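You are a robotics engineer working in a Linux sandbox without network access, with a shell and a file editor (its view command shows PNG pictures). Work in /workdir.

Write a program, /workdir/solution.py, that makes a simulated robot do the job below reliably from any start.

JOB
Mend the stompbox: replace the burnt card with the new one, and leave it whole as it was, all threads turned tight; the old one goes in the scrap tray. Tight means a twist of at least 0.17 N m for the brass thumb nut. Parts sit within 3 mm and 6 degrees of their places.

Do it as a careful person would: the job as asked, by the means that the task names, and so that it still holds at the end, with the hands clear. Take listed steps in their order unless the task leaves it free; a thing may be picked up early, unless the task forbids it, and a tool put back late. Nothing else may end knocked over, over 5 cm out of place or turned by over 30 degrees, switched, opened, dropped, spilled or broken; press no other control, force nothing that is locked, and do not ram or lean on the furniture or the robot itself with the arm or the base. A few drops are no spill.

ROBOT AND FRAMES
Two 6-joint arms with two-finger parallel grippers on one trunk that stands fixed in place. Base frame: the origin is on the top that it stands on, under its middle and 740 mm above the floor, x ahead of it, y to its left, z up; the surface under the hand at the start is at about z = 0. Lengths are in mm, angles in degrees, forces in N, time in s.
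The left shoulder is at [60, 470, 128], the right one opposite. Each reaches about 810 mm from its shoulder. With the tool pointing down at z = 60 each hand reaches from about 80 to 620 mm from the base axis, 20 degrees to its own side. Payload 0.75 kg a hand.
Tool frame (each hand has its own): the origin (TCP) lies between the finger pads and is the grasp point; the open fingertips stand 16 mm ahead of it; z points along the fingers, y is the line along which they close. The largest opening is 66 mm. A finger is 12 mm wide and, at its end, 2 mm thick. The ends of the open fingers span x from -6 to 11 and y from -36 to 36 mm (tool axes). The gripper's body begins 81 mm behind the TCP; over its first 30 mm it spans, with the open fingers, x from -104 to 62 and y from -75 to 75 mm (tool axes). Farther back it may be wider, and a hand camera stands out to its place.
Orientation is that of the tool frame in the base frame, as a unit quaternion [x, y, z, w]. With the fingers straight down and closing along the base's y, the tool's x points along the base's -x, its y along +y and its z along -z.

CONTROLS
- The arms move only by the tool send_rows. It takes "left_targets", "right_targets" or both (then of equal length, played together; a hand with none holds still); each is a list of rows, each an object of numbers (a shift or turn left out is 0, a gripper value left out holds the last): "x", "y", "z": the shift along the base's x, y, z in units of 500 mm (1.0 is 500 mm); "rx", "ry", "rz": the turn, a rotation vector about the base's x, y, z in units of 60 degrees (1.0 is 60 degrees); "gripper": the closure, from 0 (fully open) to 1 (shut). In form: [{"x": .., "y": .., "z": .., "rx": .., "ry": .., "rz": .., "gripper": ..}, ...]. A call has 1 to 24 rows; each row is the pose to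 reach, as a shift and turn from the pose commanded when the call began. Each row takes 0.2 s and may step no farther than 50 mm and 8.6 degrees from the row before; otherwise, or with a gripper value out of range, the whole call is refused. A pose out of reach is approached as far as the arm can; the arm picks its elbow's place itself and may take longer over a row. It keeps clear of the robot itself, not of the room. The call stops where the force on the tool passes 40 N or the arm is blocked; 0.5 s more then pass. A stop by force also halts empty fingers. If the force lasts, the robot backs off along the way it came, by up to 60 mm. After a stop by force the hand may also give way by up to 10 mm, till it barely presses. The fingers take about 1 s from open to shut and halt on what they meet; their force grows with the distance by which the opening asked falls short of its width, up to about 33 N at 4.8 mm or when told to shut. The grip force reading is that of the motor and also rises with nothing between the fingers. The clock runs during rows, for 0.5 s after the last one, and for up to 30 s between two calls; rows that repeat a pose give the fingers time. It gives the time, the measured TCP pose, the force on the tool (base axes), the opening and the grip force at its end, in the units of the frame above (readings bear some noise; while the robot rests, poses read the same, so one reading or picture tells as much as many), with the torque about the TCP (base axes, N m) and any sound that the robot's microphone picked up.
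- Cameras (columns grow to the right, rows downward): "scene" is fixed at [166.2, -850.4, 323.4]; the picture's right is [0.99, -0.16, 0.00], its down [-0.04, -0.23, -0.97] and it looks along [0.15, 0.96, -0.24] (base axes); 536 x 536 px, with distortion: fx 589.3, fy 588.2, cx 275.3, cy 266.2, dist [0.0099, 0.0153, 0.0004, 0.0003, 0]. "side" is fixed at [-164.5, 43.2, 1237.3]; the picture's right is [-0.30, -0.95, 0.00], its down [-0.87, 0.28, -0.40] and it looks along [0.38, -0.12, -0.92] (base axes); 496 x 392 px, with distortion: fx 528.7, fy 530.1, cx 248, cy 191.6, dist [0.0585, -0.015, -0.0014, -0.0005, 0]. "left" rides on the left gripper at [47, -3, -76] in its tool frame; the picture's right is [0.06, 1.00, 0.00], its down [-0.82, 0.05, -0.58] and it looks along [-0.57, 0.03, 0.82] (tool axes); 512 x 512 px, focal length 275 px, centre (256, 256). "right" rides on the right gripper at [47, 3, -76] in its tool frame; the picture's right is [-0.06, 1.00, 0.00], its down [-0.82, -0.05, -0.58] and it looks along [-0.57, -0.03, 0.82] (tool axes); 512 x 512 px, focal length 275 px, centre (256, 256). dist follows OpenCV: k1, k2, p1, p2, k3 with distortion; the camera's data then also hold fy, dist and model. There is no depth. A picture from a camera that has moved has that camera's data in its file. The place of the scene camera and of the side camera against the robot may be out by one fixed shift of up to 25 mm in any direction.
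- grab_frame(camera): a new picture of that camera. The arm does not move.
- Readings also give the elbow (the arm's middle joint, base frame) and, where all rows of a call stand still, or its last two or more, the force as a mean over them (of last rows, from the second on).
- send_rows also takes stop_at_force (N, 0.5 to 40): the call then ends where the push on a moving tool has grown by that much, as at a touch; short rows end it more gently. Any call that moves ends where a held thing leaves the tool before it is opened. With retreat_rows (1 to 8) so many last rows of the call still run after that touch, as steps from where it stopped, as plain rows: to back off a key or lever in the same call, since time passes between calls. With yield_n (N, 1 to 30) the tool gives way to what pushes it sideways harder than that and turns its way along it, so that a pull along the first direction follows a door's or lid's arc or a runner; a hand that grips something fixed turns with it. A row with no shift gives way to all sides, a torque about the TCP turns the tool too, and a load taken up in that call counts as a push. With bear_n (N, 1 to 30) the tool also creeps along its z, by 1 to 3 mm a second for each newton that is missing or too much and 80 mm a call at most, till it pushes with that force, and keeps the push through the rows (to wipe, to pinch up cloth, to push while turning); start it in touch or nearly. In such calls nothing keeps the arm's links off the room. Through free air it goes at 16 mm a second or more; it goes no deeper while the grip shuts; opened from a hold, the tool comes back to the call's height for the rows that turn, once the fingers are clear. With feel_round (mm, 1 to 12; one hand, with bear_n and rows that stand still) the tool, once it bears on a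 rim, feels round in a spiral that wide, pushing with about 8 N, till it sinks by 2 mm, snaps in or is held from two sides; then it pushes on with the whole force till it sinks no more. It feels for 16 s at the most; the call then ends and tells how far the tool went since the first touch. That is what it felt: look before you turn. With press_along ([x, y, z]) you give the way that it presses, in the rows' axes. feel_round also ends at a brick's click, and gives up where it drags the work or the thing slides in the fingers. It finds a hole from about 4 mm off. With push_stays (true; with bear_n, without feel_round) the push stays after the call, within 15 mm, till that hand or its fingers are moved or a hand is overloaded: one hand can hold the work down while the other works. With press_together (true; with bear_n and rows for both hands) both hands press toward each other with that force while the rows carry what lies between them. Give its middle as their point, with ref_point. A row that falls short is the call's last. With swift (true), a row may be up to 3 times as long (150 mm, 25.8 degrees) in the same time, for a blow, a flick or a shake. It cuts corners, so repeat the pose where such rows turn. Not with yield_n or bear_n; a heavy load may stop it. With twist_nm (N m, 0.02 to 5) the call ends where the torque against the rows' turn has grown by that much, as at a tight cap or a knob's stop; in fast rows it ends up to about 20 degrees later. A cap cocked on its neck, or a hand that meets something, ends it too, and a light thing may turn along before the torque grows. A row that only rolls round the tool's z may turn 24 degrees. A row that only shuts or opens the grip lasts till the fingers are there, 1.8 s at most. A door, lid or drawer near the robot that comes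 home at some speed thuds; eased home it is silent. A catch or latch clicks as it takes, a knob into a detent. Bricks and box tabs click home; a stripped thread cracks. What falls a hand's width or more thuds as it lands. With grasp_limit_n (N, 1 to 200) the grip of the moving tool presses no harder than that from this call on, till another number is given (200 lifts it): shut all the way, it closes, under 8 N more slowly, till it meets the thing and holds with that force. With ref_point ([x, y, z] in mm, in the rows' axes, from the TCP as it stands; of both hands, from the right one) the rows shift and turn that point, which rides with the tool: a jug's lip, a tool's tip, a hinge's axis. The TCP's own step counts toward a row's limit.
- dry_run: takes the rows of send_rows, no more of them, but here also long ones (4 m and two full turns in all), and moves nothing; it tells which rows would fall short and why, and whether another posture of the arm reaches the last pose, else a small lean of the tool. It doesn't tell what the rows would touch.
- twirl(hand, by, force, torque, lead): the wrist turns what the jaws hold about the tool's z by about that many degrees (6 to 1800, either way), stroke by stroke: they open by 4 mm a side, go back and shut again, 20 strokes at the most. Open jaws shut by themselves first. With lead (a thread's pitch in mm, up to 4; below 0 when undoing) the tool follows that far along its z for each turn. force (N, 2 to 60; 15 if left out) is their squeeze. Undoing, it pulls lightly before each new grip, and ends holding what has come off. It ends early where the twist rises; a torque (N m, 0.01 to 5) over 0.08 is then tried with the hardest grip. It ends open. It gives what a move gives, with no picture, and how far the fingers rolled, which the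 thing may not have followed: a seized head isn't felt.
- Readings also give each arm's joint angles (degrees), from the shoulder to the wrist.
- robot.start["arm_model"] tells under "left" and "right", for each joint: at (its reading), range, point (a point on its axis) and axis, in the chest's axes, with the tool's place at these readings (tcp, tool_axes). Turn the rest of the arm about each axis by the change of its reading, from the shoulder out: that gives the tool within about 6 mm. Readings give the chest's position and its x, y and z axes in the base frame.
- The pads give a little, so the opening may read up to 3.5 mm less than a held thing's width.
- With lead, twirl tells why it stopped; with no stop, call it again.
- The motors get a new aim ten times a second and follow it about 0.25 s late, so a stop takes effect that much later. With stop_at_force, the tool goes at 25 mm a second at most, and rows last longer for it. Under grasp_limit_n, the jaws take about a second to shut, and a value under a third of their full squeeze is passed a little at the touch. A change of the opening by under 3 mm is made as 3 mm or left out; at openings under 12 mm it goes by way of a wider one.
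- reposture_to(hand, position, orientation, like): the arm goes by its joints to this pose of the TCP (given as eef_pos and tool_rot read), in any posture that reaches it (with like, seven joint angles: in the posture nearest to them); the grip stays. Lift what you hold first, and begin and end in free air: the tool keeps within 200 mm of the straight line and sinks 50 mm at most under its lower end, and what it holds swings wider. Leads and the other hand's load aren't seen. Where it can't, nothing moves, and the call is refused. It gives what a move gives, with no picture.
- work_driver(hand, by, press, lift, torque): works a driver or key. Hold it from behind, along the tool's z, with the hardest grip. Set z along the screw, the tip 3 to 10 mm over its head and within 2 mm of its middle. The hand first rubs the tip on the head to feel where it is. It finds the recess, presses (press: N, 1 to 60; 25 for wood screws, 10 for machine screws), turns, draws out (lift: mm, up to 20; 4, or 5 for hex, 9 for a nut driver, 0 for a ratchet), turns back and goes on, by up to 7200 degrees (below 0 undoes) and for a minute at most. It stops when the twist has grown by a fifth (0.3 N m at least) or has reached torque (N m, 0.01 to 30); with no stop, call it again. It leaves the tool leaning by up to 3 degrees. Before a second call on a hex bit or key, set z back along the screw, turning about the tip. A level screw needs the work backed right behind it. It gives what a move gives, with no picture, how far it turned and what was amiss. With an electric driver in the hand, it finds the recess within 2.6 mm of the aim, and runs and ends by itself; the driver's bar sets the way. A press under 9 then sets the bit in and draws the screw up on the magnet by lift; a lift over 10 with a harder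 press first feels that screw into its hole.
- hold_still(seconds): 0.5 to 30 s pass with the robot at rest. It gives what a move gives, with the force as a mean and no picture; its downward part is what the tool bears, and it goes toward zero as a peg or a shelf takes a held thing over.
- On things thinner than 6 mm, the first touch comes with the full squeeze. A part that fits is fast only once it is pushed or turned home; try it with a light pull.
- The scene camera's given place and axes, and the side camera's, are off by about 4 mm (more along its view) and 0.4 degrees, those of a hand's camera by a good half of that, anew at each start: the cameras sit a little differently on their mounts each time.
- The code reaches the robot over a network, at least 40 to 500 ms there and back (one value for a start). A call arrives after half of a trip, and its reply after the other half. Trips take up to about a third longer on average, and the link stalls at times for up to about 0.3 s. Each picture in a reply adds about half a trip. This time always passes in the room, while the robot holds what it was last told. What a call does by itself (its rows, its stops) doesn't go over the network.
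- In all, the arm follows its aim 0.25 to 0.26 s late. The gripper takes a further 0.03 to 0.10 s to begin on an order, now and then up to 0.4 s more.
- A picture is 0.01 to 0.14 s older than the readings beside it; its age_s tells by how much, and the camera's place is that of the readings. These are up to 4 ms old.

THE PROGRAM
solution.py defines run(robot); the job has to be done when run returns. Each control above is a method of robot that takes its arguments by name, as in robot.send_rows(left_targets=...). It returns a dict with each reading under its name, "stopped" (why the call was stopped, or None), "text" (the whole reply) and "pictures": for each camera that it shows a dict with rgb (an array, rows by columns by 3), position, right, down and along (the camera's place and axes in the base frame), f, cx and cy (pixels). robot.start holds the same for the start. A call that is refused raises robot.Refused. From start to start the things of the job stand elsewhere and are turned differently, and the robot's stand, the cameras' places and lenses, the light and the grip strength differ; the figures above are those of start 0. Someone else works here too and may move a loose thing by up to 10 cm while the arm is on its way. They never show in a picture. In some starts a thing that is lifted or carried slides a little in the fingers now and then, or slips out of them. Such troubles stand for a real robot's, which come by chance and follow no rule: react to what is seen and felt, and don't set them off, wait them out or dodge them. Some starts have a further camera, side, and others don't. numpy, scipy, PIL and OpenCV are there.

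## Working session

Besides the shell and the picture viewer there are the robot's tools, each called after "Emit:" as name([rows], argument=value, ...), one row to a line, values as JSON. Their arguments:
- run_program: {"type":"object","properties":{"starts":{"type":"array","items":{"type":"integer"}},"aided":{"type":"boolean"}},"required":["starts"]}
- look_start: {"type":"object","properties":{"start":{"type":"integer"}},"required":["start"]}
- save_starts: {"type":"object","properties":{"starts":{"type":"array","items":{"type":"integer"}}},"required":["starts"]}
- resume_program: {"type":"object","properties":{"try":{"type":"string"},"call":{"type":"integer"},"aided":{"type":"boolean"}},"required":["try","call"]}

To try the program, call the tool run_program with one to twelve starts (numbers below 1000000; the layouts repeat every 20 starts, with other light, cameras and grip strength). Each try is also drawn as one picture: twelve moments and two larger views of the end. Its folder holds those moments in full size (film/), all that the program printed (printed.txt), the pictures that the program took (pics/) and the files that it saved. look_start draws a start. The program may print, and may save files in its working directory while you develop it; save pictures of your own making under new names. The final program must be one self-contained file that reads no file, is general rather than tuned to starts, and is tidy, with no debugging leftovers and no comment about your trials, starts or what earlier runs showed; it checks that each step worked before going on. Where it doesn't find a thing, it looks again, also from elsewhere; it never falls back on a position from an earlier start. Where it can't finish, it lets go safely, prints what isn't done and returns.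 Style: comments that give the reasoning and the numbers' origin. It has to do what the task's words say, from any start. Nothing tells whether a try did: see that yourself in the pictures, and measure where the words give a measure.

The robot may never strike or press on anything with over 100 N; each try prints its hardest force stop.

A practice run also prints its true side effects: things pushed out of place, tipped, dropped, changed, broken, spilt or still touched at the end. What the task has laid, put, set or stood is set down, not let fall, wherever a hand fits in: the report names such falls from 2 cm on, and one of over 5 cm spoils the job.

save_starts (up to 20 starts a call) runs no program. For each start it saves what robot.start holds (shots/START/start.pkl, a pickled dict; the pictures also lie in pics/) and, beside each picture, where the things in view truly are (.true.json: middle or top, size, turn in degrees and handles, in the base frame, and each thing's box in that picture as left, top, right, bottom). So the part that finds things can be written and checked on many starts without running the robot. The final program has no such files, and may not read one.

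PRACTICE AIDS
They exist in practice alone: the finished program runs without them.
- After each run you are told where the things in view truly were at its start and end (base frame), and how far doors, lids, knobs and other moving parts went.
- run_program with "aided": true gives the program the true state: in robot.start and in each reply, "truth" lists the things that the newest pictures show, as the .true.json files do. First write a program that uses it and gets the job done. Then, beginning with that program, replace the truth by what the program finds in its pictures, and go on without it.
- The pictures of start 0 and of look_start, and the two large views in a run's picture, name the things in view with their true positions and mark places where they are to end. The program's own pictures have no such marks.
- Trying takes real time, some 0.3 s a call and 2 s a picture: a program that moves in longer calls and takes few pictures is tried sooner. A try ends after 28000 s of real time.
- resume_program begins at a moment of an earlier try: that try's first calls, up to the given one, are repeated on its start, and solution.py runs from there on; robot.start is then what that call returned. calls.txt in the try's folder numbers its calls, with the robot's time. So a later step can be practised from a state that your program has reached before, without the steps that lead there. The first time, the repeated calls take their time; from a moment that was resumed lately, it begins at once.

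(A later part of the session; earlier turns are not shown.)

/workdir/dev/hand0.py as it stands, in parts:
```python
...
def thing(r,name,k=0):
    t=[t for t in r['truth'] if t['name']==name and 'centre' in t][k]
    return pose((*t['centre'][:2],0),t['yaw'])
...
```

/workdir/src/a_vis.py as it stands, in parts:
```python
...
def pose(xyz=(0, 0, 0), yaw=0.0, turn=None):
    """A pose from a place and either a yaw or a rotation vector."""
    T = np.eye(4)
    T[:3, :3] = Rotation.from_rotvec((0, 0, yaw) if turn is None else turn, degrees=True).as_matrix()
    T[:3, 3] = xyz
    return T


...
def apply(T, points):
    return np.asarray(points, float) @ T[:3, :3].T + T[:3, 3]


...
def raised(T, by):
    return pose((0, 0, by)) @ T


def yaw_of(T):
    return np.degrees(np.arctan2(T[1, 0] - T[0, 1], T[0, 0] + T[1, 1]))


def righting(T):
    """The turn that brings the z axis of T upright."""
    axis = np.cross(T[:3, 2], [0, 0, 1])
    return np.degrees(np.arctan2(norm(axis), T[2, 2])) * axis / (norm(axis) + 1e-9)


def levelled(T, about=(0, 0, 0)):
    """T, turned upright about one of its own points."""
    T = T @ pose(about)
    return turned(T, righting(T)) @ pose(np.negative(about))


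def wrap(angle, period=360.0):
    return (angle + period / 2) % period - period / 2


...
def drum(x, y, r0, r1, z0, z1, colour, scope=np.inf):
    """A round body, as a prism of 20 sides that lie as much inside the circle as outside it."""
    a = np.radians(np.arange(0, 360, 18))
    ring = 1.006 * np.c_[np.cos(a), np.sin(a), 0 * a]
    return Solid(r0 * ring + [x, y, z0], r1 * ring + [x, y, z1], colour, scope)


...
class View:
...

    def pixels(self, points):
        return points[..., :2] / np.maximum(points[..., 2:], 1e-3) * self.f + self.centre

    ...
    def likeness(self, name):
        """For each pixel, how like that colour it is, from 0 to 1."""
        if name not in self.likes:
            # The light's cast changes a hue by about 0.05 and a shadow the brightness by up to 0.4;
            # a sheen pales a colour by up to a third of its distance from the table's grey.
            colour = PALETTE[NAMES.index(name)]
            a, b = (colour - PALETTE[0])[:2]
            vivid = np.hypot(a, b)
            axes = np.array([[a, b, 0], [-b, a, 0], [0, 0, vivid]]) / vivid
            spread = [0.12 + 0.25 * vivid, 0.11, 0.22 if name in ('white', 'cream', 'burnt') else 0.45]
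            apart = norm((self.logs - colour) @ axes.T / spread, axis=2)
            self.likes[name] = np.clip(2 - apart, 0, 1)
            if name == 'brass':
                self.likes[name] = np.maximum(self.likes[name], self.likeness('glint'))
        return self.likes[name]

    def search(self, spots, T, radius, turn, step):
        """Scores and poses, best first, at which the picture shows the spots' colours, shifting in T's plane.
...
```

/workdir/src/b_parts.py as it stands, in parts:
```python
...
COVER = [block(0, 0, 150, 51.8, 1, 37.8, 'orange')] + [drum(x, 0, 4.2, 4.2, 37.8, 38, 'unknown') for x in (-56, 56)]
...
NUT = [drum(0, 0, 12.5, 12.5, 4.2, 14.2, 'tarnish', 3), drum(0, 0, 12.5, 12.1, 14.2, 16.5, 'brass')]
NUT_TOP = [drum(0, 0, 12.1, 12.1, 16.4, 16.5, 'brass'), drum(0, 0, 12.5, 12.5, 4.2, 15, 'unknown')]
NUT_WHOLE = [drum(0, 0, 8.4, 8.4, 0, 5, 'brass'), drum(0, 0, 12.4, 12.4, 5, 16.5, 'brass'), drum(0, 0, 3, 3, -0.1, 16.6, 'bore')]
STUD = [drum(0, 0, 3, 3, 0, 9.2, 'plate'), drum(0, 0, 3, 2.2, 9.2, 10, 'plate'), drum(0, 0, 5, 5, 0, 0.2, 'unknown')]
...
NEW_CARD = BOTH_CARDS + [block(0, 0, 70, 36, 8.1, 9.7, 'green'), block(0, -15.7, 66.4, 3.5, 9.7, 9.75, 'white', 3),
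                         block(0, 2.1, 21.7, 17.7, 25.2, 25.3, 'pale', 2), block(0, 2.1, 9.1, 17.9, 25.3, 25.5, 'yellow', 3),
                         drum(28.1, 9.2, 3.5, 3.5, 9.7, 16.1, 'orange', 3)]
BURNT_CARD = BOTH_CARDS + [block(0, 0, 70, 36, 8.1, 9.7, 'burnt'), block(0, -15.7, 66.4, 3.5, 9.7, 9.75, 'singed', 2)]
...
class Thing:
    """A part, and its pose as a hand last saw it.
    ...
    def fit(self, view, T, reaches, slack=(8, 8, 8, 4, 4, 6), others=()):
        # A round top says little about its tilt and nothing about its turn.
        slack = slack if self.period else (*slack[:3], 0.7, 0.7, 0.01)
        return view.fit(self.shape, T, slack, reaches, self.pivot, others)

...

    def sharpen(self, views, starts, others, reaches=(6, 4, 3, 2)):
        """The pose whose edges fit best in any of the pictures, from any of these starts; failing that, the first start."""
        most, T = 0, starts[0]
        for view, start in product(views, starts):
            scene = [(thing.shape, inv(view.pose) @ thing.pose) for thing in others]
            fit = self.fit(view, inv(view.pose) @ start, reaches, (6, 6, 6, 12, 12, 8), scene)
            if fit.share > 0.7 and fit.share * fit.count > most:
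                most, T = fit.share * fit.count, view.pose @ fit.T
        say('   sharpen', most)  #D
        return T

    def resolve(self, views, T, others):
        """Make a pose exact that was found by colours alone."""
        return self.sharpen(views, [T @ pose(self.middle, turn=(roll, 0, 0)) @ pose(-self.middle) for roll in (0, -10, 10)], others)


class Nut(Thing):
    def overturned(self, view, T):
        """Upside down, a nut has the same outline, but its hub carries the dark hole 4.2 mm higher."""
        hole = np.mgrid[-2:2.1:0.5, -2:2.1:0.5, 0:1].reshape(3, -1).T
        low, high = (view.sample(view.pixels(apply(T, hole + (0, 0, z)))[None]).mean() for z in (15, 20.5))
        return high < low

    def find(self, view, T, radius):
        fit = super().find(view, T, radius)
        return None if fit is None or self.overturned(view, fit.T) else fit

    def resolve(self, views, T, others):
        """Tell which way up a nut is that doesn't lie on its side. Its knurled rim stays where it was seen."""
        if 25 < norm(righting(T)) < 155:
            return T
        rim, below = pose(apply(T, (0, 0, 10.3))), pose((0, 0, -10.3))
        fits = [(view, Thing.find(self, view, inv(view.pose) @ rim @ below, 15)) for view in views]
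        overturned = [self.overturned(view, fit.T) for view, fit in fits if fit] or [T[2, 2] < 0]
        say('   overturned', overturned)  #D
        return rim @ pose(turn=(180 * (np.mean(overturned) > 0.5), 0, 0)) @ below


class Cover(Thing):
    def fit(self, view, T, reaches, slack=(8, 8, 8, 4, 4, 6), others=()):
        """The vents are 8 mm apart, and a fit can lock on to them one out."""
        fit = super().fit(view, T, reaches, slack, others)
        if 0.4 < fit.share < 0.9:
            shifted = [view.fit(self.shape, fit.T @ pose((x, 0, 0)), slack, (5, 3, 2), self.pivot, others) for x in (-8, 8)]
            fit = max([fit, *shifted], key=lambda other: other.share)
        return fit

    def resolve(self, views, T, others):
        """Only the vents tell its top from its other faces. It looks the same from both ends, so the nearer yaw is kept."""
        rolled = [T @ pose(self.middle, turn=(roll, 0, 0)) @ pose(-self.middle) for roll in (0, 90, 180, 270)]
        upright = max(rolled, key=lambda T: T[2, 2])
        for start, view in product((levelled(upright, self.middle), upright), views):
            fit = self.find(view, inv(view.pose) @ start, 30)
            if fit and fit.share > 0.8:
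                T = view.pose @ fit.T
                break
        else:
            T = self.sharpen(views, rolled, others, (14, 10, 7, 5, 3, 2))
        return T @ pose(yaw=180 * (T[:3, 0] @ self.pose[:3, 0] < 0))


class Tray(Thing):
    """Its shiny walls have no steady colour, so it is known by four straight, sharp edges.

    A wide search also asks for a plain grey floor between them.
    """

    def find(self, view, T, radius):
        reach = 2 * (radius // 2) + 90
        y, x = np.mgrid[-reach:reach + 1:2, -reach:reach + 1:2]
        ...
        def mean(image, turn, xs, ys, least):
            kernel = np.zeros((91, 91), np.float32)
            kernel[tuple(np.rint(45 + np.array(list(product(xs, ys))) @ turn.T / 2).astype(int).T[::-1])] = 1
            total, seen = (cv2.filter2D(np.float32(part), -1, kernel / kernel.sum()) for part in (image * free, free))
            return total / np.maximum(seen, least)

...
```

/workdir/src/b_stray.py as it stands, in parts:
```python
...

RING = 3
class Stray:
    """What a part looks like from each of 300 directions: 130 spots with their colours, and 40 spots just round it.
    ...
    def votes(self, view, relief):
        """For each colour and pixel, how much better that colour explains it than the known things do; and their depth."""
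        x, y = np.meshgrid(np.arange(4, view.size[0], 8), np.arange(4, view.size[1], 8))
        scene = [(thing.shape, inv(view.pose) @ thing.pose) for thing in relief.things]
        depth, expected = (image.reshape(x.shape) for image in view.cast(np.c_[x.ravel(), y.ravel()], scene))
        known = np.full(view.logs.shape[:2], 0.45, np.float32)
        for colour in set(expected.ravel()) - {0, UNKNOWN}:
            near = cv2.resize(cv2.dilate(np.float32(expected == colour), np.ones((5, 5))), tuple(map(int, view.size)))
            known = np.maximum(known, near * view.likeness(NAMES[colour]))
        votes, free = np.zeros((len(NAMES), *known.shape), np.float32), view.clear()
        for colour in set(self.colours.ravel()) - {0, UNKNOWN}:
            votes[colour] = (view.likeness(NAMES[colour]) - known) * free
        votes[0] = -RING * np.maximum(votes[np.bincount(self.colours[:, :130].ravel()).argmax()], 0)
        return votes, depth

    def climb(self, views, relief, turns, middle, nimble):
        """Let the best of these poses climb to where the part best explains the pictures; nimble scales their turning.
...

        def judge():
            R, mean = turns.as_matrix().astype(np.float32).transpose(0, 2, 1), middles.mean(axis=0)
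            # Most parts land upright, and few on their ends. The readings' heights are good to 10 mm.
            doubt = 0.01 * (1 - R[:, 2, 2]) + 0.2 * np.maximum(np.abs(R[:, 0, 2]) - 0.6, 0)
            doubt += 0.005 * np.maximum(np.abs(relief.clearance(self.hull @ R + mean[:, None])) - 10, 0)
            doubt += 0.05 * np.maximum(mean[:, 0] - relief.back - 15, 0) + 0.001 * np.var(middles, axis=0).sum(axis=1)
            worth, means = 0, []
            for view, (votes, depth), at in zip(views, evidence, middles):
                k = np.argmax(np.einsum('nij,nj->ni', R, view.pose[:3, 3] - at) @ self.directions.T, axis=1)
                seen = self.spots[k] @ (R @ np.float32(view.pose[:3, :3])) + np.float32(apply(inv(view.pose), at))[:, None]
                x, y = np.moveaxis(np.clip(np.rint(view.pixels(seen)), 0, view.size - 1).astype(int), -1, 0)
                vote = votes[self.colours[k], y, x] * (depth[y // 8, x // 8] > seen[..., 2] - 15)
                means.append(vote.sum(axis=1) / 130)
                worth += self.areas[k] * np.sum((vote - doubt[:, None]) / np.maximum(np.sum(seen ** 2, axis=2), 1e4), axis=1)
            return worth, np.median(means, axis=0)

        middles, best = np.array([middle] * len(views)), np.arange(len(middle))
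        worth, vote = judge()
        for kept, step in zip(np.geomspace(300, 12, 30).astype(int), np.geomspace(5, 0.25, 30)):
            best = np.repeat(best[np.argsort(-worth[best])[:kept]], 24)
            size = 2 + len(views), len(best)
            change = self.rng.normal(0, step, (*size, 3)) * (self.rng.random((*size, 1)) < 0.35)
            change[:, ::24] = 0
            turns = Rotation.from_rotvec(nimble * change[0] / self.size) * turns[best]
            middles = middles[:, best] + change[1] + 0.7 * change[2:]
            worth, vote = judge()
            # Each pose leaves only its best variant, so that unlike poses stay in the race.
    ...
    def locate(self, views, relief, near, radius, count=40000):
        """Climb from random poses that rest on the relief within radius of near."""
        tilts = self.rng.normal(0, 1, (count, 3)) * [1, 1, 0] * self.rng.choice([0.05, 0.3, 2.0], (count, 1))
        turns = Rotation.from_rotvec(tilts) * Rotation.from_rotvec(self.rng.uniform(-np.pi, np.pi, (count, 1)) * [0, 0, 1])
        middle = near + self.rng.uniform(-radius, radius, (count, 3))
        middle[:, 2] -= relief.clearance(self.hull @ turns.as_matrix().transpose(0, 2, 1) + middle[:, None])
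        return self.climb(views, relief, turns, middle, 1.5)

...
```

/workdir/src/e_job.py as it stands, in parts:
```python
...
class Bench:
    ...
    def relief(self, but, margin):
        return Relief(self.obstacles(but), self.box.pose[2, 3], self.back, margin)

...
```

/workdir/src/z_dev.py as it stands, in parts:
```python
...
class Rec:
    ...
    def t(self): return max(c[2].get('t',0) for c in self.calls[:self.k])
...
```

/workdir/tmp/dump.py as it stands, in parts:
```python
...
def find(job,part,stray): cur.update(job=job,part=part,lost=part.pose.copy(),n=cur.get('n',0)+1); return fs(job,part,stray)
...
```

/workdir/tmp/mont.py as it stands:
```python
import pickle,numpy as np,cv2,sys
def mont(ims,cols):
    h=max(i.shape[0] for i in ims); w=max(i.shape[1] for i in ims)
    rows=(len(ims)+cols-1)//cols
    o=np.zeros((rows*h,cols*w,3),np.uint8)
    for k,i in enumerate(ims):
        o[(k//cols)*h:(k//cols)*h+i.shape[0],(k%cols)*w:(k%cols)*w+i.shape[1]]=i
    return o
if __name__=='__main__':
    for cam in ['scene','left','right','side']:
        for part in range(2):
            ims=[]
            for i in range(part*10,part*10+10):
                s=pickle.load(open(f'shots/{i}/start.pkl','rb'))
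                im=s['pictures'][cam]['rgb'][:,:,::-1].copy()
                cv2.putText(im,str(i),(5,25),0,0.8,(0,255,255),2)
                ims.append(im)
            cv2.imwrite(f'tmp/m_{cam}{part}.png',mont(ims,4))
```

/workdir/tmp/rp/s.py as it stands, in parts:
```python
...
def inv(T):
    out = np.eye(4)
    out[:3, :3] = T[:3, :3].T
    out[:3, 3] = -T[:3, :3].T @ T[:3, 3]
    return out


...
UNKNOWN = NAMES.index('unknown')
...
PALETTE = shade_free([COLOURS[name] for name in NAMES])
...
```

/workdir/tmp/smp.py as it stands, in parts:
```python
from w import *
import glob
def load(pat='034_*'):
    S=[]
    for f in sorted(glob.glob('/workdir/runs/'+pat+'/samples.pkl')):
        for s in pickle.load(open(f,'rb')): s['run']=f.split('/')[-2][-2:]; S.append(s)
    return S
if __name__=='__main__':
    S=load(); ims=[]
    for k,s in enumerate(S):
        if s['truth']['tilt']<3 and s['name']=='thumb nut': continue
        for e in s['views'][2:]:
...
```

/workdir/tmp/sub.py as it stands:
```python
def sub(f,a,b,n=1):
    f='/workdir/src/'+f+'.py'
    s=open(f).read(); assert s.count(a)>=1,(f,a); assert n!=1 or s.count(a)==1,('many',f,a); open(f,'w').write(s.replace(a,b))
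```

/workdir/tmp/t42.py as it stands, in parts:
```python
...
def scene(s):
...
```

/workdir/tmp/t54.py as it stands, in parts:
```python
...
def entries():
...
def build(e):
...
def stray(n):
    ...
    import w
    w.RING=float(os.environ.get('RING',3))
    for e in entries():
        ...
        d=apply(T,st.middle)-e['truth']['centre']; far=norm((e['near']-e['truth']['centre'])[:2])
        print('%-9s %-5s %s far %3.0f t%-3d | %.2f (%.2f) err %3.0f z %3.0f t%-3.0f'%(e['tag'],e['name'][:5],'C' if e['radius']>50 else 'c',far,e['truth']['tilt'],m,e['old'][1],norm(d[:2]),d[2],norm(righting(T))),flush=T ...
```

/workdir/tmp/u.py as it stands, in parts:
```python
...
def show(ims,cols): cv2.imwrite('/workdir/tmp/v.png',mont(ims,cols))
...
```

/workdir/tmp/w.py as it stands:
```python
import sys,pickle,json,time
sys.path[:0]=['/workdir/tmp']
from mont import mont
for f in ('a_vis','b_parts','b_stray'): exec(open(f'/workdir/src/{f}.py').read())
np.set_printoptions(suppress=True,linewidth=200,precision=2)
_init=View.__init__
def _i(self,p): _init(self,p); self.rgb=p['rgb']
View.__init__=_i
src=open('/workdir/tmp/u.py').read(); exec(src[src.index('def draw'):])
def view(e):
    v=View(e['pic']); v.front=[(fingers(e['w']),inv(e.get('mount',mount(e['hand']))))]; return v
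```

View /workdir/tmp/v.png

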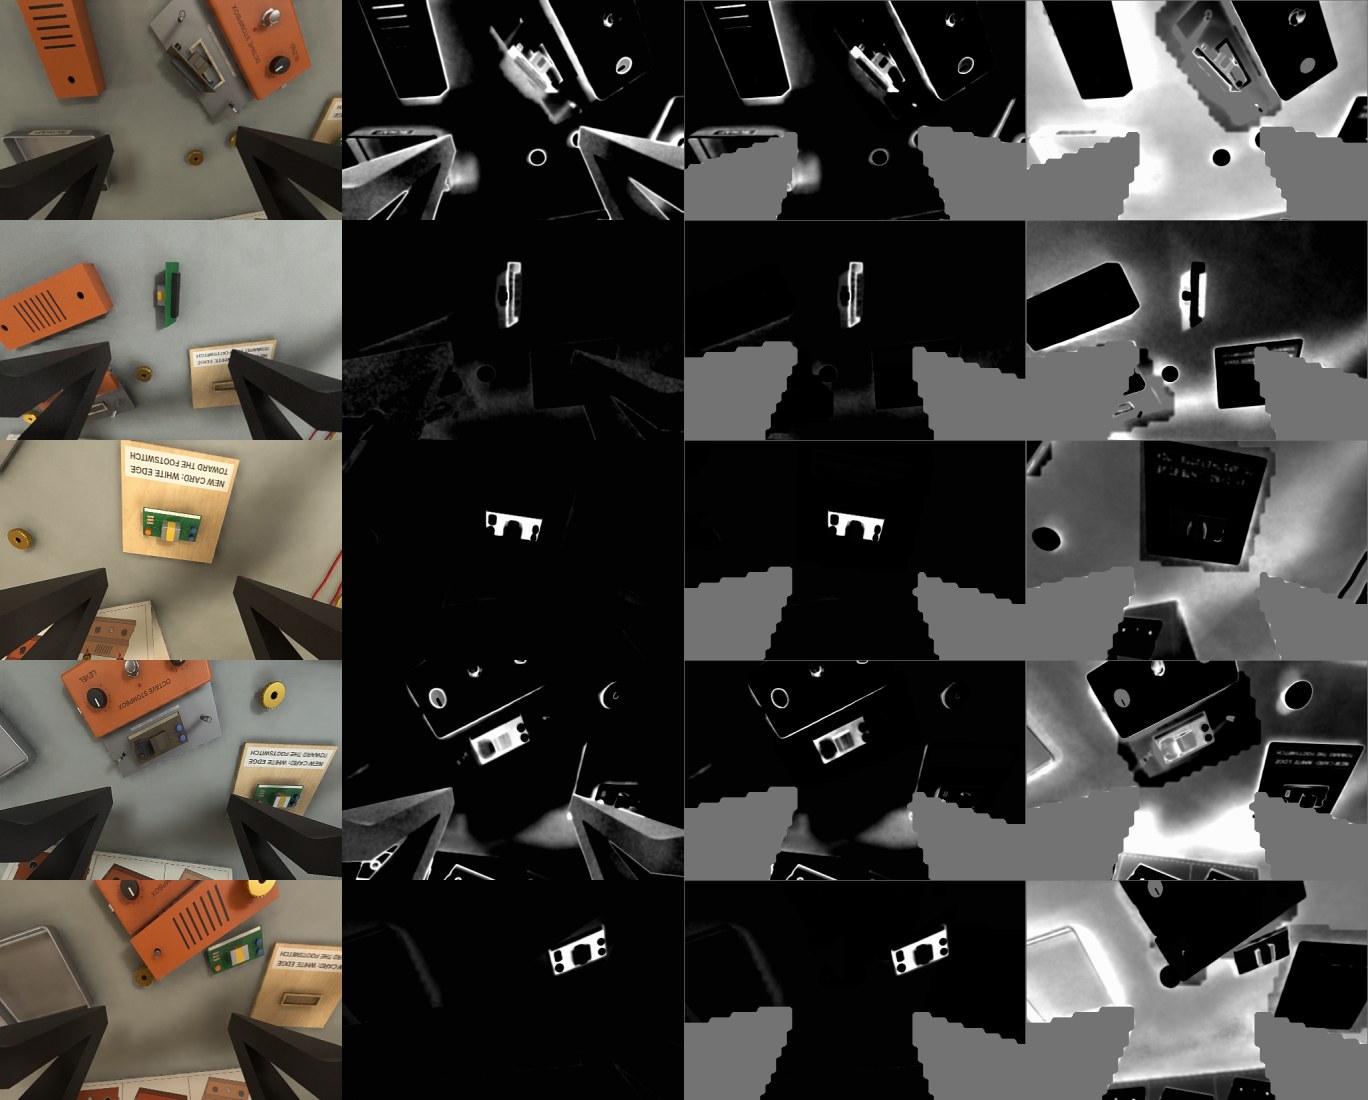

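```bash
cd /workdir && cat > tmp/e4.py <<'E'
from sub import sub
sub('a_vis',"('white', 'cream', 'burnt')","('white', 'cream', 'burnt', 'black')")
sub('b_stray','''        known = np.full(view.logs.shape[:2], 0.45, np.float32)
''','''        # A greyish patch with no sharp edge within 12 px is bare table, however deep the shadow on it.
        sharp = norm(np.gradient(view.logs[..., 2]), axis=0) > SHARP
        known = np.maximum((1 - cv2.dilate(np.float32(sharp), np.ones((25, 25)))) * (norm((view.logs - PALETTE[0])[..., :2], axis=2) < 0.25), 0.45)
''')
sub('b_stray',"RING = 3\n","RING = 3; SHARP = 0.02; SOFT = 0.1\n")
sub('b_stray',"        def judge():","        def judge(strict):")
sub('b_stray',"                means.append(vote.sum","                vote = np.maximum(vote, strict * vote)\n                means.append(vote.sum")
sub('b_stray','''        worth, vote = judge()
        for kept, step in zip(np.geomspace(300, 12, 30).astype(int), np.geomspace(5, 0.25, 30)):''','''        worth, vote = judge(SOFT)
        for kept, step, strict in np.geomspace((300, 5, SOFT), (12, 0.25, 10), 30):''')
sub('b_stray',"[:kept]","[:int(kept)]")
sub('b_stray',"            worth, vote = judge()","            worth, vote = judge(min(strict, 1))")
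E
PYTHONPATH=tmp python tmp/e4.py; cd tmp; python - <<'E'
s=open('t54.py').read()
s=s.replace("w.RING=float(os.environ.get('RING',3))","w.RING=float(os.environ.get('RING',3)); w.SHARP=float(os.environ.get('SHARP',0.02)); w.SOFT=float(os.environ.get('SOFT',0.1)); out=[]")
s=s[:s.index("        print('%-9s")]+'''        out.append('%s%s t%d %.2f e%.0f t%.0f%s'%(e['tag'],'C' if e['radius']>50 else 'c',e['truth']['tilt'],m,norm(d[:2]),norm(righting(T)),'' if norm(d[:2])<25 else ' BAD' if far<100 else ' far'))
    print(' | '.join(out))
'''
open('t54.py','w').write(s)
E
export OMP_NUM_THREADS=1 OPENBLAS_NUM_THREADS=1
Q="e['tag'] in '3625:187 3625:196 3625:203 3625:251 3625:258 3625:277 3827:293 3827:300 3827:313 3827:335 3827:344 3827:367 s6 3625:385 3625:392 3625:436 3726:286 3726:292 3726:312 3726:318 3824:331 3824:333 3824:351 3824:360 s2 s7 s10 s14'.split()"
(RING=3 python t54.py "$Q" > o1.txt &  RING=0 python t54.py "$Q" > o2.txt; wait); cat o1.txt; echo; cat o2.txt
```

```text
3625:187C t105 0.17 e10 t99 | 3625:196C t105 0.17 e4 t43 | 3625:203c t105 0.20 e11 t109 | 3625:251C t32 0.31 e6 t30 | 3625:258c t32 0.26 e9 t19 | 3625:277C t0 0.38 e7 t13 | 3625:385C t32 0.24 e6 t26 | 3625:392c t32 0.27 e5 t28 | 3625:436C t32 0.23 e7 t18 | 3726:286C t114 -0.03 e13 t63 | 3726:292c t114 0.13 e3 t122 | 3726:312C t114 0.14 e4 t118 | 3726:318c t114 0.12 e6 t112 | 3824:331C t20 0.21 e1 t20 | 3824:333C t20 0.17 e5 t24 | 3824:351C t20 0.01 e167 t33 far | 3824:360C t20 0.22 e1 t19 | 3827:293C t8 0.19 e155 t117 BAD | 3827:300c t8 0.13 e190 t119 far | 3827:313C t8 0.15 e263 t10 far | 3827:335C t8 0.22 e251 t90 far | 3827:344C t8 0.09 e249 t12 far | 3827:367C t8 0.27 e301 t99 far | s2C t32 0.16 e13 t122 | s2c t32 0.29 e4 t36 | s6C t174 0.30 e5 t147 | s6c t174 0.43 e6 t164 | s7C t0 0.26 e10 t10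 | s7c t0 0.28 e7 t0 | s10C t37 0.13 e10 t10 | s10c t37 0.32 e2 t38 | s14C t0 0.22 e4 t1 | s14c t0 0.23 e1 t12

3625:187C t105 0.17 e11 t100 | 3625:196C t105 0.16 e3 t43 | 3625:203c t105 0.16 e11 t119 | 3625:251C t32 0.31 e6 t29 | 3625:258c t32 0.27 e8 t19 | 3625:277C t0 0.38 e7 t13 | 3625:385C t32 0.28 e5 t33 | 3625:392c t32 0.28 e5 t29 | 3625:436C t32 0.28 e11 t44 | 3726:286C t114 -0.04 e13 t41 | 3726:292c t114 0.15 e3 t114 | 3726:312C t114 0.13 e6 t113 | 3726:318c t114 0.13 e5 t110 | 3824:331C t20 0.22 e1 t21 | 3824:333C t20 0.18 e5 t25 | 3824:351C t20 0.01 e167 t33 far | 3824:360C t20 0.22 e1 t22 | 3827:293C t8 0.20 e156 t107 BAD | 3827:300c t8 0.19 e196 t74 far | 3827:313C t8 0.18 e264 t19 far | 3827:335C t8 0.17 e299 t105 far | 3827:344C t8 0.09 e252 t17 far | 3827:367C t8 0.32 e298 t102 far | s2C t32 0.23 e13 t122 | s2c t32 0.28 e4 t34 | s6C t174 0.28 e4 t179 | s6c t174 0.43 e6 t173 | s7C t0 0.28 e8 t2 | s7c t0 0.31 e7 t2 | s10C t37 0.14 e5 t14 | s10c t37 0.32 e2 t38 | s14C t0 0.20 e7 t4 | s14c t0 0.24 e1 t13
```

```bash
cd /workdir && cat > tmp/e5.py <<'E'
from sub import sub
sub('a_vis',"from scipy.spatial import KDTree\n","")
sub('a_vis',"'black': (42, 38, 34)","'black': (36, 33, 30)")
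sub('a_vis',"0.22 if name in ('white', 'cream', 'burnt', 'black') else 0.45]","dict(white=0.22, cream=0.22, burnt=0.22, black=0.3).get(name, 0.45)]")
sub('b_stray','''    """What a part looks like from each of 300 directions: 130 spots with their colours, and 40 spots just round it.

    These must not show the part's main colour, which tells it from a large, soft shadow.
    """''','''    """What a part looks like from all sides: 150 spots and their colours for each of 300 directions."""''')
sub('b_stray',"* 2 - 1) * 1.2 * self.size\n","* 2 - 1) * self.size\n")
sub('b_stray','''            hits = np.flatnonzero(depth < 1e6)
            gap, nearest = KDTree(square[hits]).query(square)
            chosen = np.r_[np.resize(hits, 130), np.resize(np.flatnonzero(np.abs(gap / self.size - 0.16) < 0.04), 40)]
            spots.append(eyes[chosen] - depth[hits[nearest[chosen]], None] * direction - self.middle)
            colours.append(colour[chosen])
            areas.append(len(hits))
''','''            hits = np.resize(np.flatnonzero(depth < 1e6), 150)
            spots.append(eyes[hits] - depth[hits, None] * direction - self.middle)
            colours.append(colour[hits])
            areas.append(np.mean(depth < 1e6))
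''')
sub('b_stray','''        votes[0] = -RING * np.maximum(votes[np.bincount(self.colours[:, :130].ravel()).argmax()], 0)
''','')
sub('b_stray',"set(self.colours.ravel()) - {0, UNKNOWN}","set(self.colours.ravel()) - {UNKNOWN}")
sub('b_stray',"vote.sum(axis=1) / 130","vote.mean(axis=1)")
sub('b_stray',"RING = 3; ","")
sub('b_stray',"def climb(self, views, relief, turns, middle, nimble):","def climb(self, views, relief, turns, middle, near, nimble):")
sub('b_stray',"            worth, means = 0, []","""            # Parts fall 35 mm at most, and seldom bounce farther than 40.
            doubt += 0.0015 * np.maximum(norm((mean - near)[:, :2], axis=1) - 40, 0)
            worth, means = 0, []""")
sub('b_stray',"turns, middle, 1.5)","turns, middle, near, 1.5)")
sub('b_stray',"middle, 0)","middle, middle[0], 0)")
E
PYTHONPATH=tmp python tmp/e5.py; cd tmp
export OMP_NUM_THREADS=1 OPENBLAS_NUM_THREADS=1
Q="e['tag'] in '3625:187 3625:196 3625:203 3625:251 3625:258 3625:277 3827:293 3827:300 3827:313 3827:335 3827:344 3827:367 s6 3625:385 3625:392 3625:436 3726:286 3726:292 3726:312 3726:318 3824:331 3824:333 3824:351 3824:360 s2 s7 s10 s14'.split()"
(python t54.py "$Q" > o1.txt &  python t54.py "e['name'] in('thumb nut','cover') and e['tag'][:4]!='3624' and not(e['tag'][:4]=='3821' and e['call']>205)" > o2.txt; wait); cat o1.txt; echo; cat o2.txt
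```

```text
3625:187C t105 0.16 e9 t107 | 3625:196C t105 0.17 e3 t43 | 3625:203c t105 0.12 e11 t120 | 3625:251C t32 0.30 e9 t6 | 3625:258c t32 0.26 e8 t20 | 3625:277C t0 0.38 e9 t12 | 3625:385C t32 0.26 e7 t27 | 3625:392c t32 0.26 e5 t27 | 3625:436C t32 0.27 e7 t22 | 3726:286C t114 0.09 e5 t114 | 3726:292c t114 0.16 e4 t120 | 3726:312C t114 0.10 e3 t123 | 3726:318c t114 0.19 e5 t113 | 3824:331C t20 0.24 e1 t24 | 3824:333C t20 0.15 e5 t26 | 3824:351C t20 -0.24 e217 t37 far | 3824:360C t20 0.23 e0 t22 | 3827:293C t8 0.10 e15 t137 | 3827:300c t8 0.08 e183 t104 far | 3827:313C t8 0.19 e232 t97 far | 3827:335C t8 0.25 e255 t91 far | 3827:344C t8 0.22 e246 t89 far | 3827:367C t8 0.30 e298 t107 far | s2C t32 0.21 e18 t115 | s2c t32 0.28 e4 t14 | s6C t174 0.27 e5 t180 | s6c t174 0.43 e6 t178 | s7C t0 0.27 e10 t3 | s7c t0 0.34 e7 t5 | s10C t37 0.12 e7 t23 | s10c t37 0.31 e3 t41 | s14C t0 0.24 e2 t5 | s14c t0 0.26 e1 t9

3625:54C t0 0.48 e5 t30 | 3625:61c t0 0.46 e7 t11 | 3626:59C t0 0.50 e3 t17 | 3626:65c t0 0.47 e4 t8 | 3626:114C t0 0.48 e8 t20 | 3626:121c t0 0.48 e8 t8 | 3726:59C t0 0.49 e3 t18 | 3726:65c t0 0.48 e4 t8 | 3726:114C t0 0.50 e7 t6 | 3726:121c t0 0.48 e8 t7 | 3726:483C t0 0.40 e23 t85 | 3726:489c t0 0.53 e11 t175 | 3726:503C t0 0.50 e6 t121 | 3726:509c t0 0.50 e8 t170 | 3726:575C t0 0.42 e13 t111 | 3726:581c t0 0.53 e11 t176 | 3726:654C t180 0.52 e2 t1 | 3726:660c t180 0.47 e2 t12 | 3726:679C t180 0.48 e4 t2 | 3726:685c t180 0.48 e4 t21 | 3821:46C t0 0.52 e3 t19 | 3821:53c t0 0.46 e3 t18 | 3821:123C t0 0.50 e7 t14 | 3821:130c t0 0.47 e6 t48 | 3821:185C t22 0.45 e19 t77 | 3821:192c t22 0.50 e3 t159 | 3821:194C t22 0.45 e16 t123 | 3821:201c t22 0.51 e2 t154 | 3821:203C t22 0.47 e27 t112 BAD | 3824:48C t0 0.51 e1 t2 | 3824:54c t0 0.41 e2 t31 | 3824:125C t90 0.48 e1 t77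 | 3824:132c t90 0.37 e3 t87 | 3824:172C t51 0.51 e2 t47 | 3824:179c t51 0.50 e3 t47 | 3824:219C t0 0.43 e8 t87 | 3824:225c t0 0.47 e7 t83 | 3827:108C t180 0.51 e12 t21 | 3827:115c t180 0.45 e5 t14 | 3827:158C t90 0.47 e3 t86 | 3827:164c t90 0.50 e5 t88 | 3827:218C t0 0.41 e23 t106 | 3827:224c t0 0.37 e10 t72 | s0C t0 0.47 e5 t11 | s0c t0 0.51 e3 t2 | s1C t0 0.49 e5 t48 | s1c t0 0.50 e6 t3 | s3C t0 0.52 e6 t14 | s3c t0 0.49 e8 t13 | s4C t0 0.52 e6 t13 | s4c t0 0.52 e5 t4 | s5C t0 0.37 e31 t107 BAD | s5c t0 0.33 e8 t104 | s8C t0 0.48 e4 t1 | s8c t0 0.51 e2 t19 | s9C t90 0.46 e3 t79 | s9c t90 0.48 e2 t93 | s11C t0 0.50 e6 t18 | s11c t0 0.51 e3 t2 | s12C t0 0.48 e2 t6 | s12c t0 0.45 e5 t13 | s13C t0 0.34 e6 t133 | s13c t0 0.22 e30 t113 BAD | s15C t0 0.50 e4 t20 | s15c t0 0.49 e1 t18 | s16C t0 0.50 e12 t5 | s16c t0 0.47 e9 t8 | s17C t1 0.35 e17 t92 | s17c t1 0.36 e17 t120 | s19C t0 0.51 e11 t9 | s19c t0 0.51 e6 t6 | s20C t0 0.50 e1 t24 | s20c t0 0.48 e1 t4 | s21C t0 0.36 e3 t102 | s21c t0 0.30 e21 t123
```

```bash
cd /workdir/tmp && cat > t56.py <<'E'
from t54 import *
import w
for e in entries():
    if e['name']!='thumb nut' or e['radius']>50 or e['tag'][:4]=='3624': continue
    vs,rl=build(e); st=stray(e['name']); T=e['old'][0]
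    if T is None: T,m=st.locate(vs,rl,e['near'],30,5000)
    N=Nut('n',NUT,dict(brass=30,table=30),period=0); out=[]
    for v in vs:
        oth=[(t.shape,inv(v.pose)@t.pose) for t in rl.things]; L=inv(v.pose)@pose(apply(T,(0,0,10.3))-(0,0,10.3))
        r=[]
        for sh in (NUT,NUT_TOP+[drum(0,0,3,3,16.5,16.6,'bore')]):
            fs=[v.fit(sh,near,(8,8,8,.7,.7,.01),(8,5,3,2),N.pivot,oth) for _,near in v.search(N.spots,L,12,0,1.5)[:1]+[(0,L)]]
            f=max(fs,key=lambda f:f.share*f.count); r.append('%.2f/%d%s'%(f.share,f.count,'o' if N.overturned(v,f.T) else ''))
        out.append(' '.join(r))
    print(e['tag'],'t%d'%e['truth']['tilt'],'z%d'%e['truth']['centre'][2],' | '.join(out))
E
python t56.py
```

```text
3625:61 t0 z9 0.85/56 1.00/39 | 0.97/57 1.00/38 | 0.89/59 1.00/40
3626:65 t0 z9 0.88/58 1.00/38 | 0.92/54 1.00/38 | 0.92/54 0.95/36
3626:121 t0 z9 0.93/55 1.00/38 | 0.94/62 1.00/40 | 0.86/51 1.00/38
3726:65 t0 z9 0.89/59 1.00/38 | 0.90/53 1.00/38 | 0.90/53 0.92/35
3726:121 t0 z9 0.93/55 1.00/38 | 0.94/62 1.00/40 | 0.85/50 1.00/38
3726:660 t180 z9 1.00/66o 0.72/29o | 0.90/53o 0.79/30o | 0.85/56o 0.76/29o
3726:685 t180 z9 0.95/63o 0.80/32 | 0.88/53o 0.79/30o | 0.84/49o 0.71/27o
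3821:53 t0 z61 0.54/32 0.94/34 | 0.54/32 0.95/36 | 0.42/25 1.00/38
3821:130 t0 z61 0.56/33 1.00/38 | 0.68/39 0.97/35 | 0.56/37 1.00/40
3824:54 t0 z61 0.47/29 0.89/33 | 0.56/34 1.00/38 | 0.61/38 1.00/38
3824:132 t90 z59 0.38/21 0.27/10 | 0.41/22 0.32/11o | 0.32/18 0.22/8
3824:179 t51 z12 0.56/35o 0.24/9o | 0.71/42 0.47/18 | 0.56/33o 0.34/13o
3827:115 t180 z9 1.00/54o 0.58/22o | 0.96/49o 0.68/19 | 0.81/43o 0.62/21o
3827:164 t90 z13 0.44/26 0.32/12 | 0.56/34 0.45/17 | 0.44/29 0.30/12
s0 t0 z9 0.85/41 0.94/31 | 0.88/50 0.86/31 | 0.91/49 0.97/33
s1 t0 z61 0.65/41 0.94/32 | 0.58/53 1.00/44 | 0.78/50 0.89/34
s3 t0 z9 0.90/43 0.88/30 | 1.00/48 0.83/25 | 0.93/54 0.92/33
s4 t0 z9 0.83/49 0.85/29 | 0.89/58 0.93/38 | 0.91/49 0.94/32
s8 t0 z9 0.84/53 0.94/32 | 0.88/56 0.84/27 | 0.63/36 0.93/38
s9 t90 z59 0.27/14 0.13/4 | 0.31/14 0.17/5 | 0.47/24 0.18/6
s11 t0 z61 0.77/66 0.85/35 | 0.61/42 0.73/30o | 0.78/61 0.68/28
s12 t0 z9 0.93/56 0.79/30 | 0.91/71 0.93/38 | 0.98/59 0.94/33
s15 t0 z9 0.84/49 0.93/38 | 0.89/54 0.93/38 | 0.85/57 0.93/41
s16 t0 z9 0.93/54 1.00/36 | 0.98/56 1.00/32 | 0.91/53 0.89/31
s19 t0 z9 0.91/58 0.92/35 | 0.95/63 0.89/34 | 0.90/56 0.89/39
s20 t0 z9 0.88/52 1.00/34 | 0.96/66 0.95/36 | 0.90/57 0.93/38
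```

```bash
cd /workdir && cat > tmp/e6.py <<'E'
from sub import sub
s=open('src/b_parts.py').read()
a=s.index('    def sharpen('); b=s.index('class Nut(')
s=s[:a]+'''    def sharpen(self, views, starts, others):
        """The pose whose edges fit best in any of the pictures, from any of these starts, or None if none fits."""
        most, T = 0, None
        for view, start in product(views, starts):
            fit = self.fit(view, inv(view.pose) @ start, (10, 7, 5, 3, 2), (6, 6, 6, 12, 12, 8), view.scene(others))
            if fit.share > 0.7 and fit.count > 60 and fit.share ** 2 * fit.count > most:
                most, T = fit.share ** 2 * fit.count, view.pose @ fit.T
                self.dbg = fit.share, fit.count  #D
        return T

    def resolve(self, views, T, others):
        """Make a pose exact that was found by colours alone; these often mistake one face for another.

        Upright poses are tried as well. A card that has fallen upright leans by up to 32 degrees on its connector.
        """
        def rolled(T, rolls):
            return [T @ pose(self.middle, turn=(roll, 0, 0)) @ pose(-self.middle) for roll in rolls]

        starts, level = rolled(T, (0, -12, 12, 90, 180, 270)), pose(apply(T, self.middle) - self.middle)
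        for view in views:
            for _, near in view.search(self.spots, inv(view.pose) @ level, 40, 90, 3)[:1]:
                for yaw in range(0, self.period, 180):
                    starts += rolled(view.pose @ near @ pose(yaw=yaw), (0, -25, 25))
        return self.sharpen(views, starts, others)


'''+s[b:]
a=s.index('    def resolve(',s.index('class Nut(')); b=s.index('class Cover(')
s=s[:a]+'''    def resolve(self, views, T, others):
        """If its top and its hole fit as level circles, the nut stands one way up or the other; else the answer is None."""
        rim, below, shares, overturned = pose(apply(T, (0, 0, 10.3))), pose((0, 0, -10.3)), [], []
        for view in views:
            level = inv(view.pose) @ rim @ below
            fits = [view.fit(NUT_FACE, start, (8, 8, 8, 0.7, 0.7, 0.01), (8, 5, 3, 2), self.pivot, view.scene(others))
                    for _, start in [(0, level), *view.search(self.spots, level, 12, 0, 1.5)[:1]]]
            fit = max(fits, key=lambda fit: fit.share * fit.count)
            shares.append(fit.share)
            overturned.append(self.overturned(view, fit.T))
        self.dbg = shares, overturned  #D
        # A level nut gets 0.6 to 1, a leaning one up to 0.45.
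        return rim @ pose(turn=(180 * (np.mean(overturned) > 0.5), 0, 0)) @ below if np.median(shares) > 0.55 else None


'''+s[b:]
a=s.index('    def resolve(',s.index('class Cover(')); b=s.index('class Tray(')
s=s[:a].rstrip()+'\n\n\n'+s[b:]
open('src/b_parts.py','w').write(s)
sub('b_parts',"NUT_WHOLE = ","NUT_FACE = NUT_TOP + [drum(0, 0, 3, 3, 16.5, 16.6, 'bore')]\nNUT_WHOLE = ")
sub('a_vis',"""    def pixels(self, points):""","""    def scene(self, things):
        return [(thing.shape, inv(self.pose) @ thing.pose) for thing in things]

    def pixels(self, points):""")
sub('b_stray',"""        scene = [(thing.shape, inv(view.pose) @ thing.pose) for thing in relief.things]
""","")
sub('b_stray',"y.ravel()], scene))","y.ravel()], view.scene(relief.things)))")
E
PYTHONPATH=tmp python tmp/e6.py; cd tmp; cat > t57.py <<'E'
from t54 import *
P={'cover':Cover('cover',COVER,dict(orange=70,black=12,table=45),period=180),'burnt card':Thing('b',BURNT_CARD,dict(burnt=50,singed=10,blue=8,table=40)),'new card':Thing('n',NEW_CARD,dict(green=35,wood=40,white=6,yellow=6,table=20))}
out=[]
for e in entries():
    if not eval(sys.argv[1]): continue
    vs,rl=build(e); st=stray(e['name']); T,m=st.locate(vs,rl,e['near'],e['radius'],20000); p=P[e['name']]; p.dbg=(0,0); t0=time.time()
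    X=p.resolve(vs,T,rl.things); tr=e['truth']
    f=lambda T:'e%.0f t%.0f y%.0f'%(norm((apply(T,st.middle)-tr['centre'])[:2]),norm(righting(T)),wrap(np.degrees(np.arctan2(T[1,0],T[0,0]))-tr['yaw'],p.period))
    print(e['tag'],e['name'][:5],'t%d'%tr['tilt'],'%.2f'%m,f(T),'->',None if X is None else f(X),'%.2f/%d'%p.dbg,'%.0fs'%(time.time()-t0),flush=True)
E
export OMP_NUM_THREADS=1 OPENBLAS_NUM_THREADS=1
(python t57.py "e['name']=='cover' and e['radius']<50 and e['tag'][:4]!='3624' and not(e['tag'][:4]=='3821' and e['call']>205)" > o1.txt &  python t57.py "'card' in e['name'] and (e['radius']<50 or e['tag'] in ('3827:293','3824:331')) and e['tag'][:4]!='3624' and not(e['tag'][:4] in('3824','3626') and e['call']>(345 if e['tag'][1]=='8' else 250))" > o2.txt; wait); cat o1.txt o2.txt
```

```text
3726:489 cover t0 0.51 e9 t175 y4 -> e12 t2 y4 0.99/177 4s
3726:509 cover t0 0.47 e9 t169 y4 -> e12 t179 y4 1.00/176 4s
3726:581 cover t0 0.44 e11 t111 y5 -> e12 t2 y4 0.94/234 4s
3821:192 cover t22 0.51 e3 t158 y-2 -> e3 t21 y-2 1.00/172 4s
3821:201 cover t22 0.49 e2 t157 y-2 -> e1 t23 y-2 0.97/237 4s
3824:225 cover t0 0.39 e2 t128 y5 -> e2 t0 y3 1.00/168 4s
3827:224 cover t0 0.34 e14 t109 y-1 -> e13 t0 y-4 0.98/178 5s
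s5 cover t0 0.36 e9 t104 y-4 -> e7 t1 y-4 1.00/546 6s
s13 cover t0 0.24 e14 t143 y-6 -> e2 t0 y-2 0.94/490 6s
s17 cover t1 0.28 e22 t56 y8 -> e20 t121 y10 0.74/136 5s
s21 cover t0 0.28 e15 t130 y-4 -> e6 t1 y-0 0.80/361 5s
3625:193 burnt t105 -0.25 e88 t77 y134 -> None 0.00/0 1s
3625:203 burnt t105 0.10 e12 t115 y-5 -> e11 t105 y1 0.89/119 3s
3625:258 burnt t32 0.28 e9 t21 y2 -> e10 t32 y3 0.97/203 3s
3625:284 burnt t0 0.37 e9 t6 y3 -> e7 t1 y3 0.96/148 3s
3625:392 new c t32 0.25 e5 t29 y-1 -> e5 t31 y-0 0.91/218 3s
3625:418 new c t11 0.31 e5 t11 y-1 -> e4 t11 y-1 0.97/218 3s
3625:443 new c t32 0.25 e4 t19 y-0 -> e5 t31 y-1 0.97/238 3s
3626:240 new c t180 0.38 e3 t174 y-180 -> e3 t177 y179 0.92/163 3s
3626:249 new c t180 0.40 e3 t174 y180 -> e3 t178 y179 0.95/156 3s
3726:240 new c t180 0.36 e3 t174 y-179 -> e3 t177 y179 0.94/168 3s
3726:292 new c t114 0.19 e4 t113 y180 -> e4 t113 y179 0.96/164 2s
3726:318 new c t114 0.20 e5 t114 y0 -> e4 t113 y-1 0.97/167 2s
3726:371 new c t0 0.25 e4 t5 y-1 -> e5 t1 y-1 0.97/223 3s
3824:331 new c t20 0.24 e2 t26 y3 -> None 0.00/0 1s
3824:340 new c t20 0.05 e294 t97 y151 -> None 0.00/0 1s
3827:293 burnt t8 0.09 e15 t128 y179 -> e11 t5 y-2 0.75/76 1s
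3827:300 burnt t8 0.12 e194 t78 y160 -> None 0.00/0 3s
3827:320 burnt t8 0.19 e239 t103 y152 -> None 0.00/0 3s
3827:342 burnt t8 0.01 e289 t40 y102 -> None 0.00/0 2s
3827:351 burnt t8 0.18 e245 t106 y152 -> None 0.00/0 3s
3827:374 burnt t8 -0.00 e288 t102 y111 -> None 0.00/0 3s
3827:388 burnt t8 0.18 e250 t99 y152 -> None 0.00/0 3s
3827:410 burnt t8 0.08 e290 t102 y117 -> None 0.00/0 2s
s2 new c t32 0.27 e3 t14 y-1 -> e4 t32 y-1 0.95/275 3s
s6 burnt t174 0.43 e6 t176 y-178 -> e4 t173 y-177 0.83/168 4s
s7 new c t0 0.33 e7 t5 y-4 -> e6 t0 y-4 0.96/251 3s
s10 new c t37 0.32 e3 t40 y-0 -> e3 t37 y-0 0.97/233 3s
s14 new c t0 0.22 e2 t9 y-0 -> e3 t1 y-2 0.95/247 4s
s18 new c t10 0.30 e3 t7 y1 -> e3 t10 y2 0.94/252 3s
s22 new c t12 0.40 e6 t7 y-1 -> e6 t12 y0 0.94/266 3s
```

```bash
cd /workdir/tmp && python - <<'E'
from t54 import *
ims=[]
for e in entries():
    if e['tag'] in('s17','s13') and e['radius']<50:
        vs,rl=build(e); ims+=[cv2.resize(v.rgb[...,::-1].copy(),(340,340),interpolation=cv2.INTER_AREA) for v in vs]; print(e['truth'],e['lost'][:3,3],yaw_of(e['lost']))
show(ims,3)
E
```

```text
{'name': 'stompbox cover', 'centre': [211.0, 35.0, 28.0], 'size': [150.0, 52.0, 38.0], 'yaw': -52.0, 'tilt': 0, 'foot_top_z': [9.0, 47.0]} [210.87  37.57  70.03] -53.15405990382978
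{'name': 'stompbox cover', 'centre': [242.0, -31.0, 41.0], 'size': [150.0, 52.0, 38.0], 'yaw': -142.0, 'tilt': 1, 'foot_top_z': [22.0, 60.0]} [247.78 -36.89  83.3 ] -143.2347578445668
```

View /workdir/tmp/v.png

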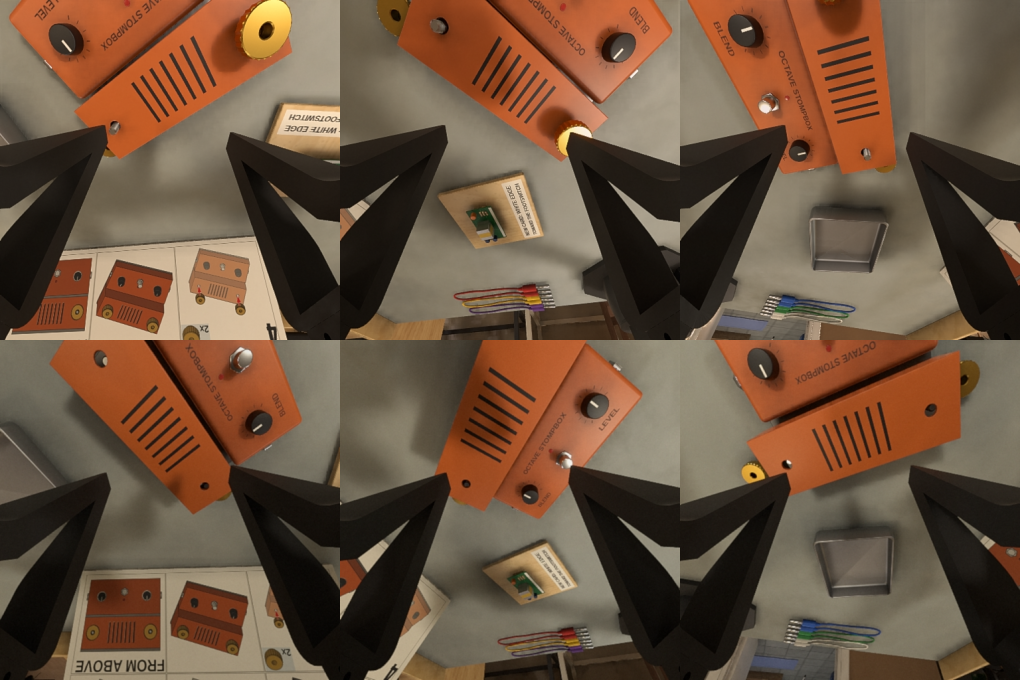

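```bash
cd /workdir && cat > tmp/e7.py <<'E'
from sub import sub
sub('b_parts','''            if fit.share > 0.7 and fit.count > 60 and fit.share ** 2 * fit.count > most:
                most, T = fit.share ** 2 * fit.count, view.pose @ fit.T
''','''            # The cover has the same outline either way up, so upright counts for a little more.
            worth = fit.share ** 2 * fit.count * (1 + 0.1 * (view.pose @ fit.T)[2, 2])
            if fit.share > 0.7 and fit.count > 60 and worth > most:
                most, T = worth, view.pose @ fit.T
''')
sub('b_parts','''        for view in views:
            for _, near in view.search(self.spots, inv(view.pose) @ level, 40, 90, 3)[:1]:
''','''        starts += [raised(levelled(self.pose), -fall) for fall in (10, 25, 40, 55)]
        for view in views:
            for _, near in view.search(self.spots, inv(view.pose) @ level, 40, 90, 3)[:1]:
''')
sub('b_parts',"Upright poses are tried as well. A card that has fallen upright leans by up to 32 degrees on its connector.",
"A straight fall and other upright poses are tried as well. An upright card leans by up to 32 degrees on its connector.")
E
PYTHONPATH=tmp python tmp/e7.py; cd tmp; sed -i "s/p.dbg=(0,0);/p.dbg=(0,0); p.pose=e['lost'];/" t57.py; export OMP_NUM_THREADS=1 OPENBLAS_NUM_THREADS=1
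python t57.py "e['name']=='cover' and e['radius']<50 and e['tag'] in('s17','s21','3726:509','3821:192')"; python - <<'E'
from t54 import *
for e in entries():
    if e['tag'] in('s17',) and e['radius']<50:
        vs,rl=build(e); st=stray('cover'); T,m=st.locate(vs,rl,e['near'],30,20000); print(apply(T,st.middle))
        P=Cover('cover',COVER,dict(orange=70,black=12,table=45),period=180)
        for v in vs:
            for z in (15,25,35):
                f=P.fit(v,inv(v.pose)@pose((242,-31,z),-142),(10,7,5,3,2),(6,6,6,12,12,8),v.scene(rl.things)); print('%.2f'%f.share,f.count,(v.pose@f.T)[:3,3],end=' | ')
            f=P.find(v,inv(v.pose)@pose((242,-31,25),-142),30); print(f and (f.share,(v.pose@f.T)[:3,3]))
E
```

```text
3726:509 cover t0 0.52 e7 t170 y5 -> e12 t0 y4 1.00/176 3s
3821:192 cover t22 0.51 e3 t158 y-3 -> e3 t20 y-3 1.00/172 3s
s17 cover t1 0.39 e18 t118 y3 -> e8 t2 y-1 0.95/487 6s
s21 cover t0 0.32 e17 t68 y-6 -> e2 t0 y-0 1.00/445 5s
[233.04 -53.46  61.31]
0.94 430 [246.63 -37.22  22.64] | 0.55 241 [241.5  -30.52  23.01] | 0.95 487 [246.26 -36.78  22.95] | (np.float64(0.9217221135029354), array([246.3 , -36.82,  22.91]))
0.55 231 [240.84 -31.95  23.01] | 0.55 230 [240.63 -31.89  23.23] | 0.59 248 [240.48 -31.91  23.42] | (np.float64(0.8343685300207039), array([245.64, -38.59,  23.15]))
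0.53 243 [242.59 -30.65  22.77] | 0.83 481 [248.03 -37.93  22.64] | 0.88 515 [247.56 -37.41  23.01] | (np.float64(0.8775510204081632), array([247.56, -37.38,  22.98]))
```

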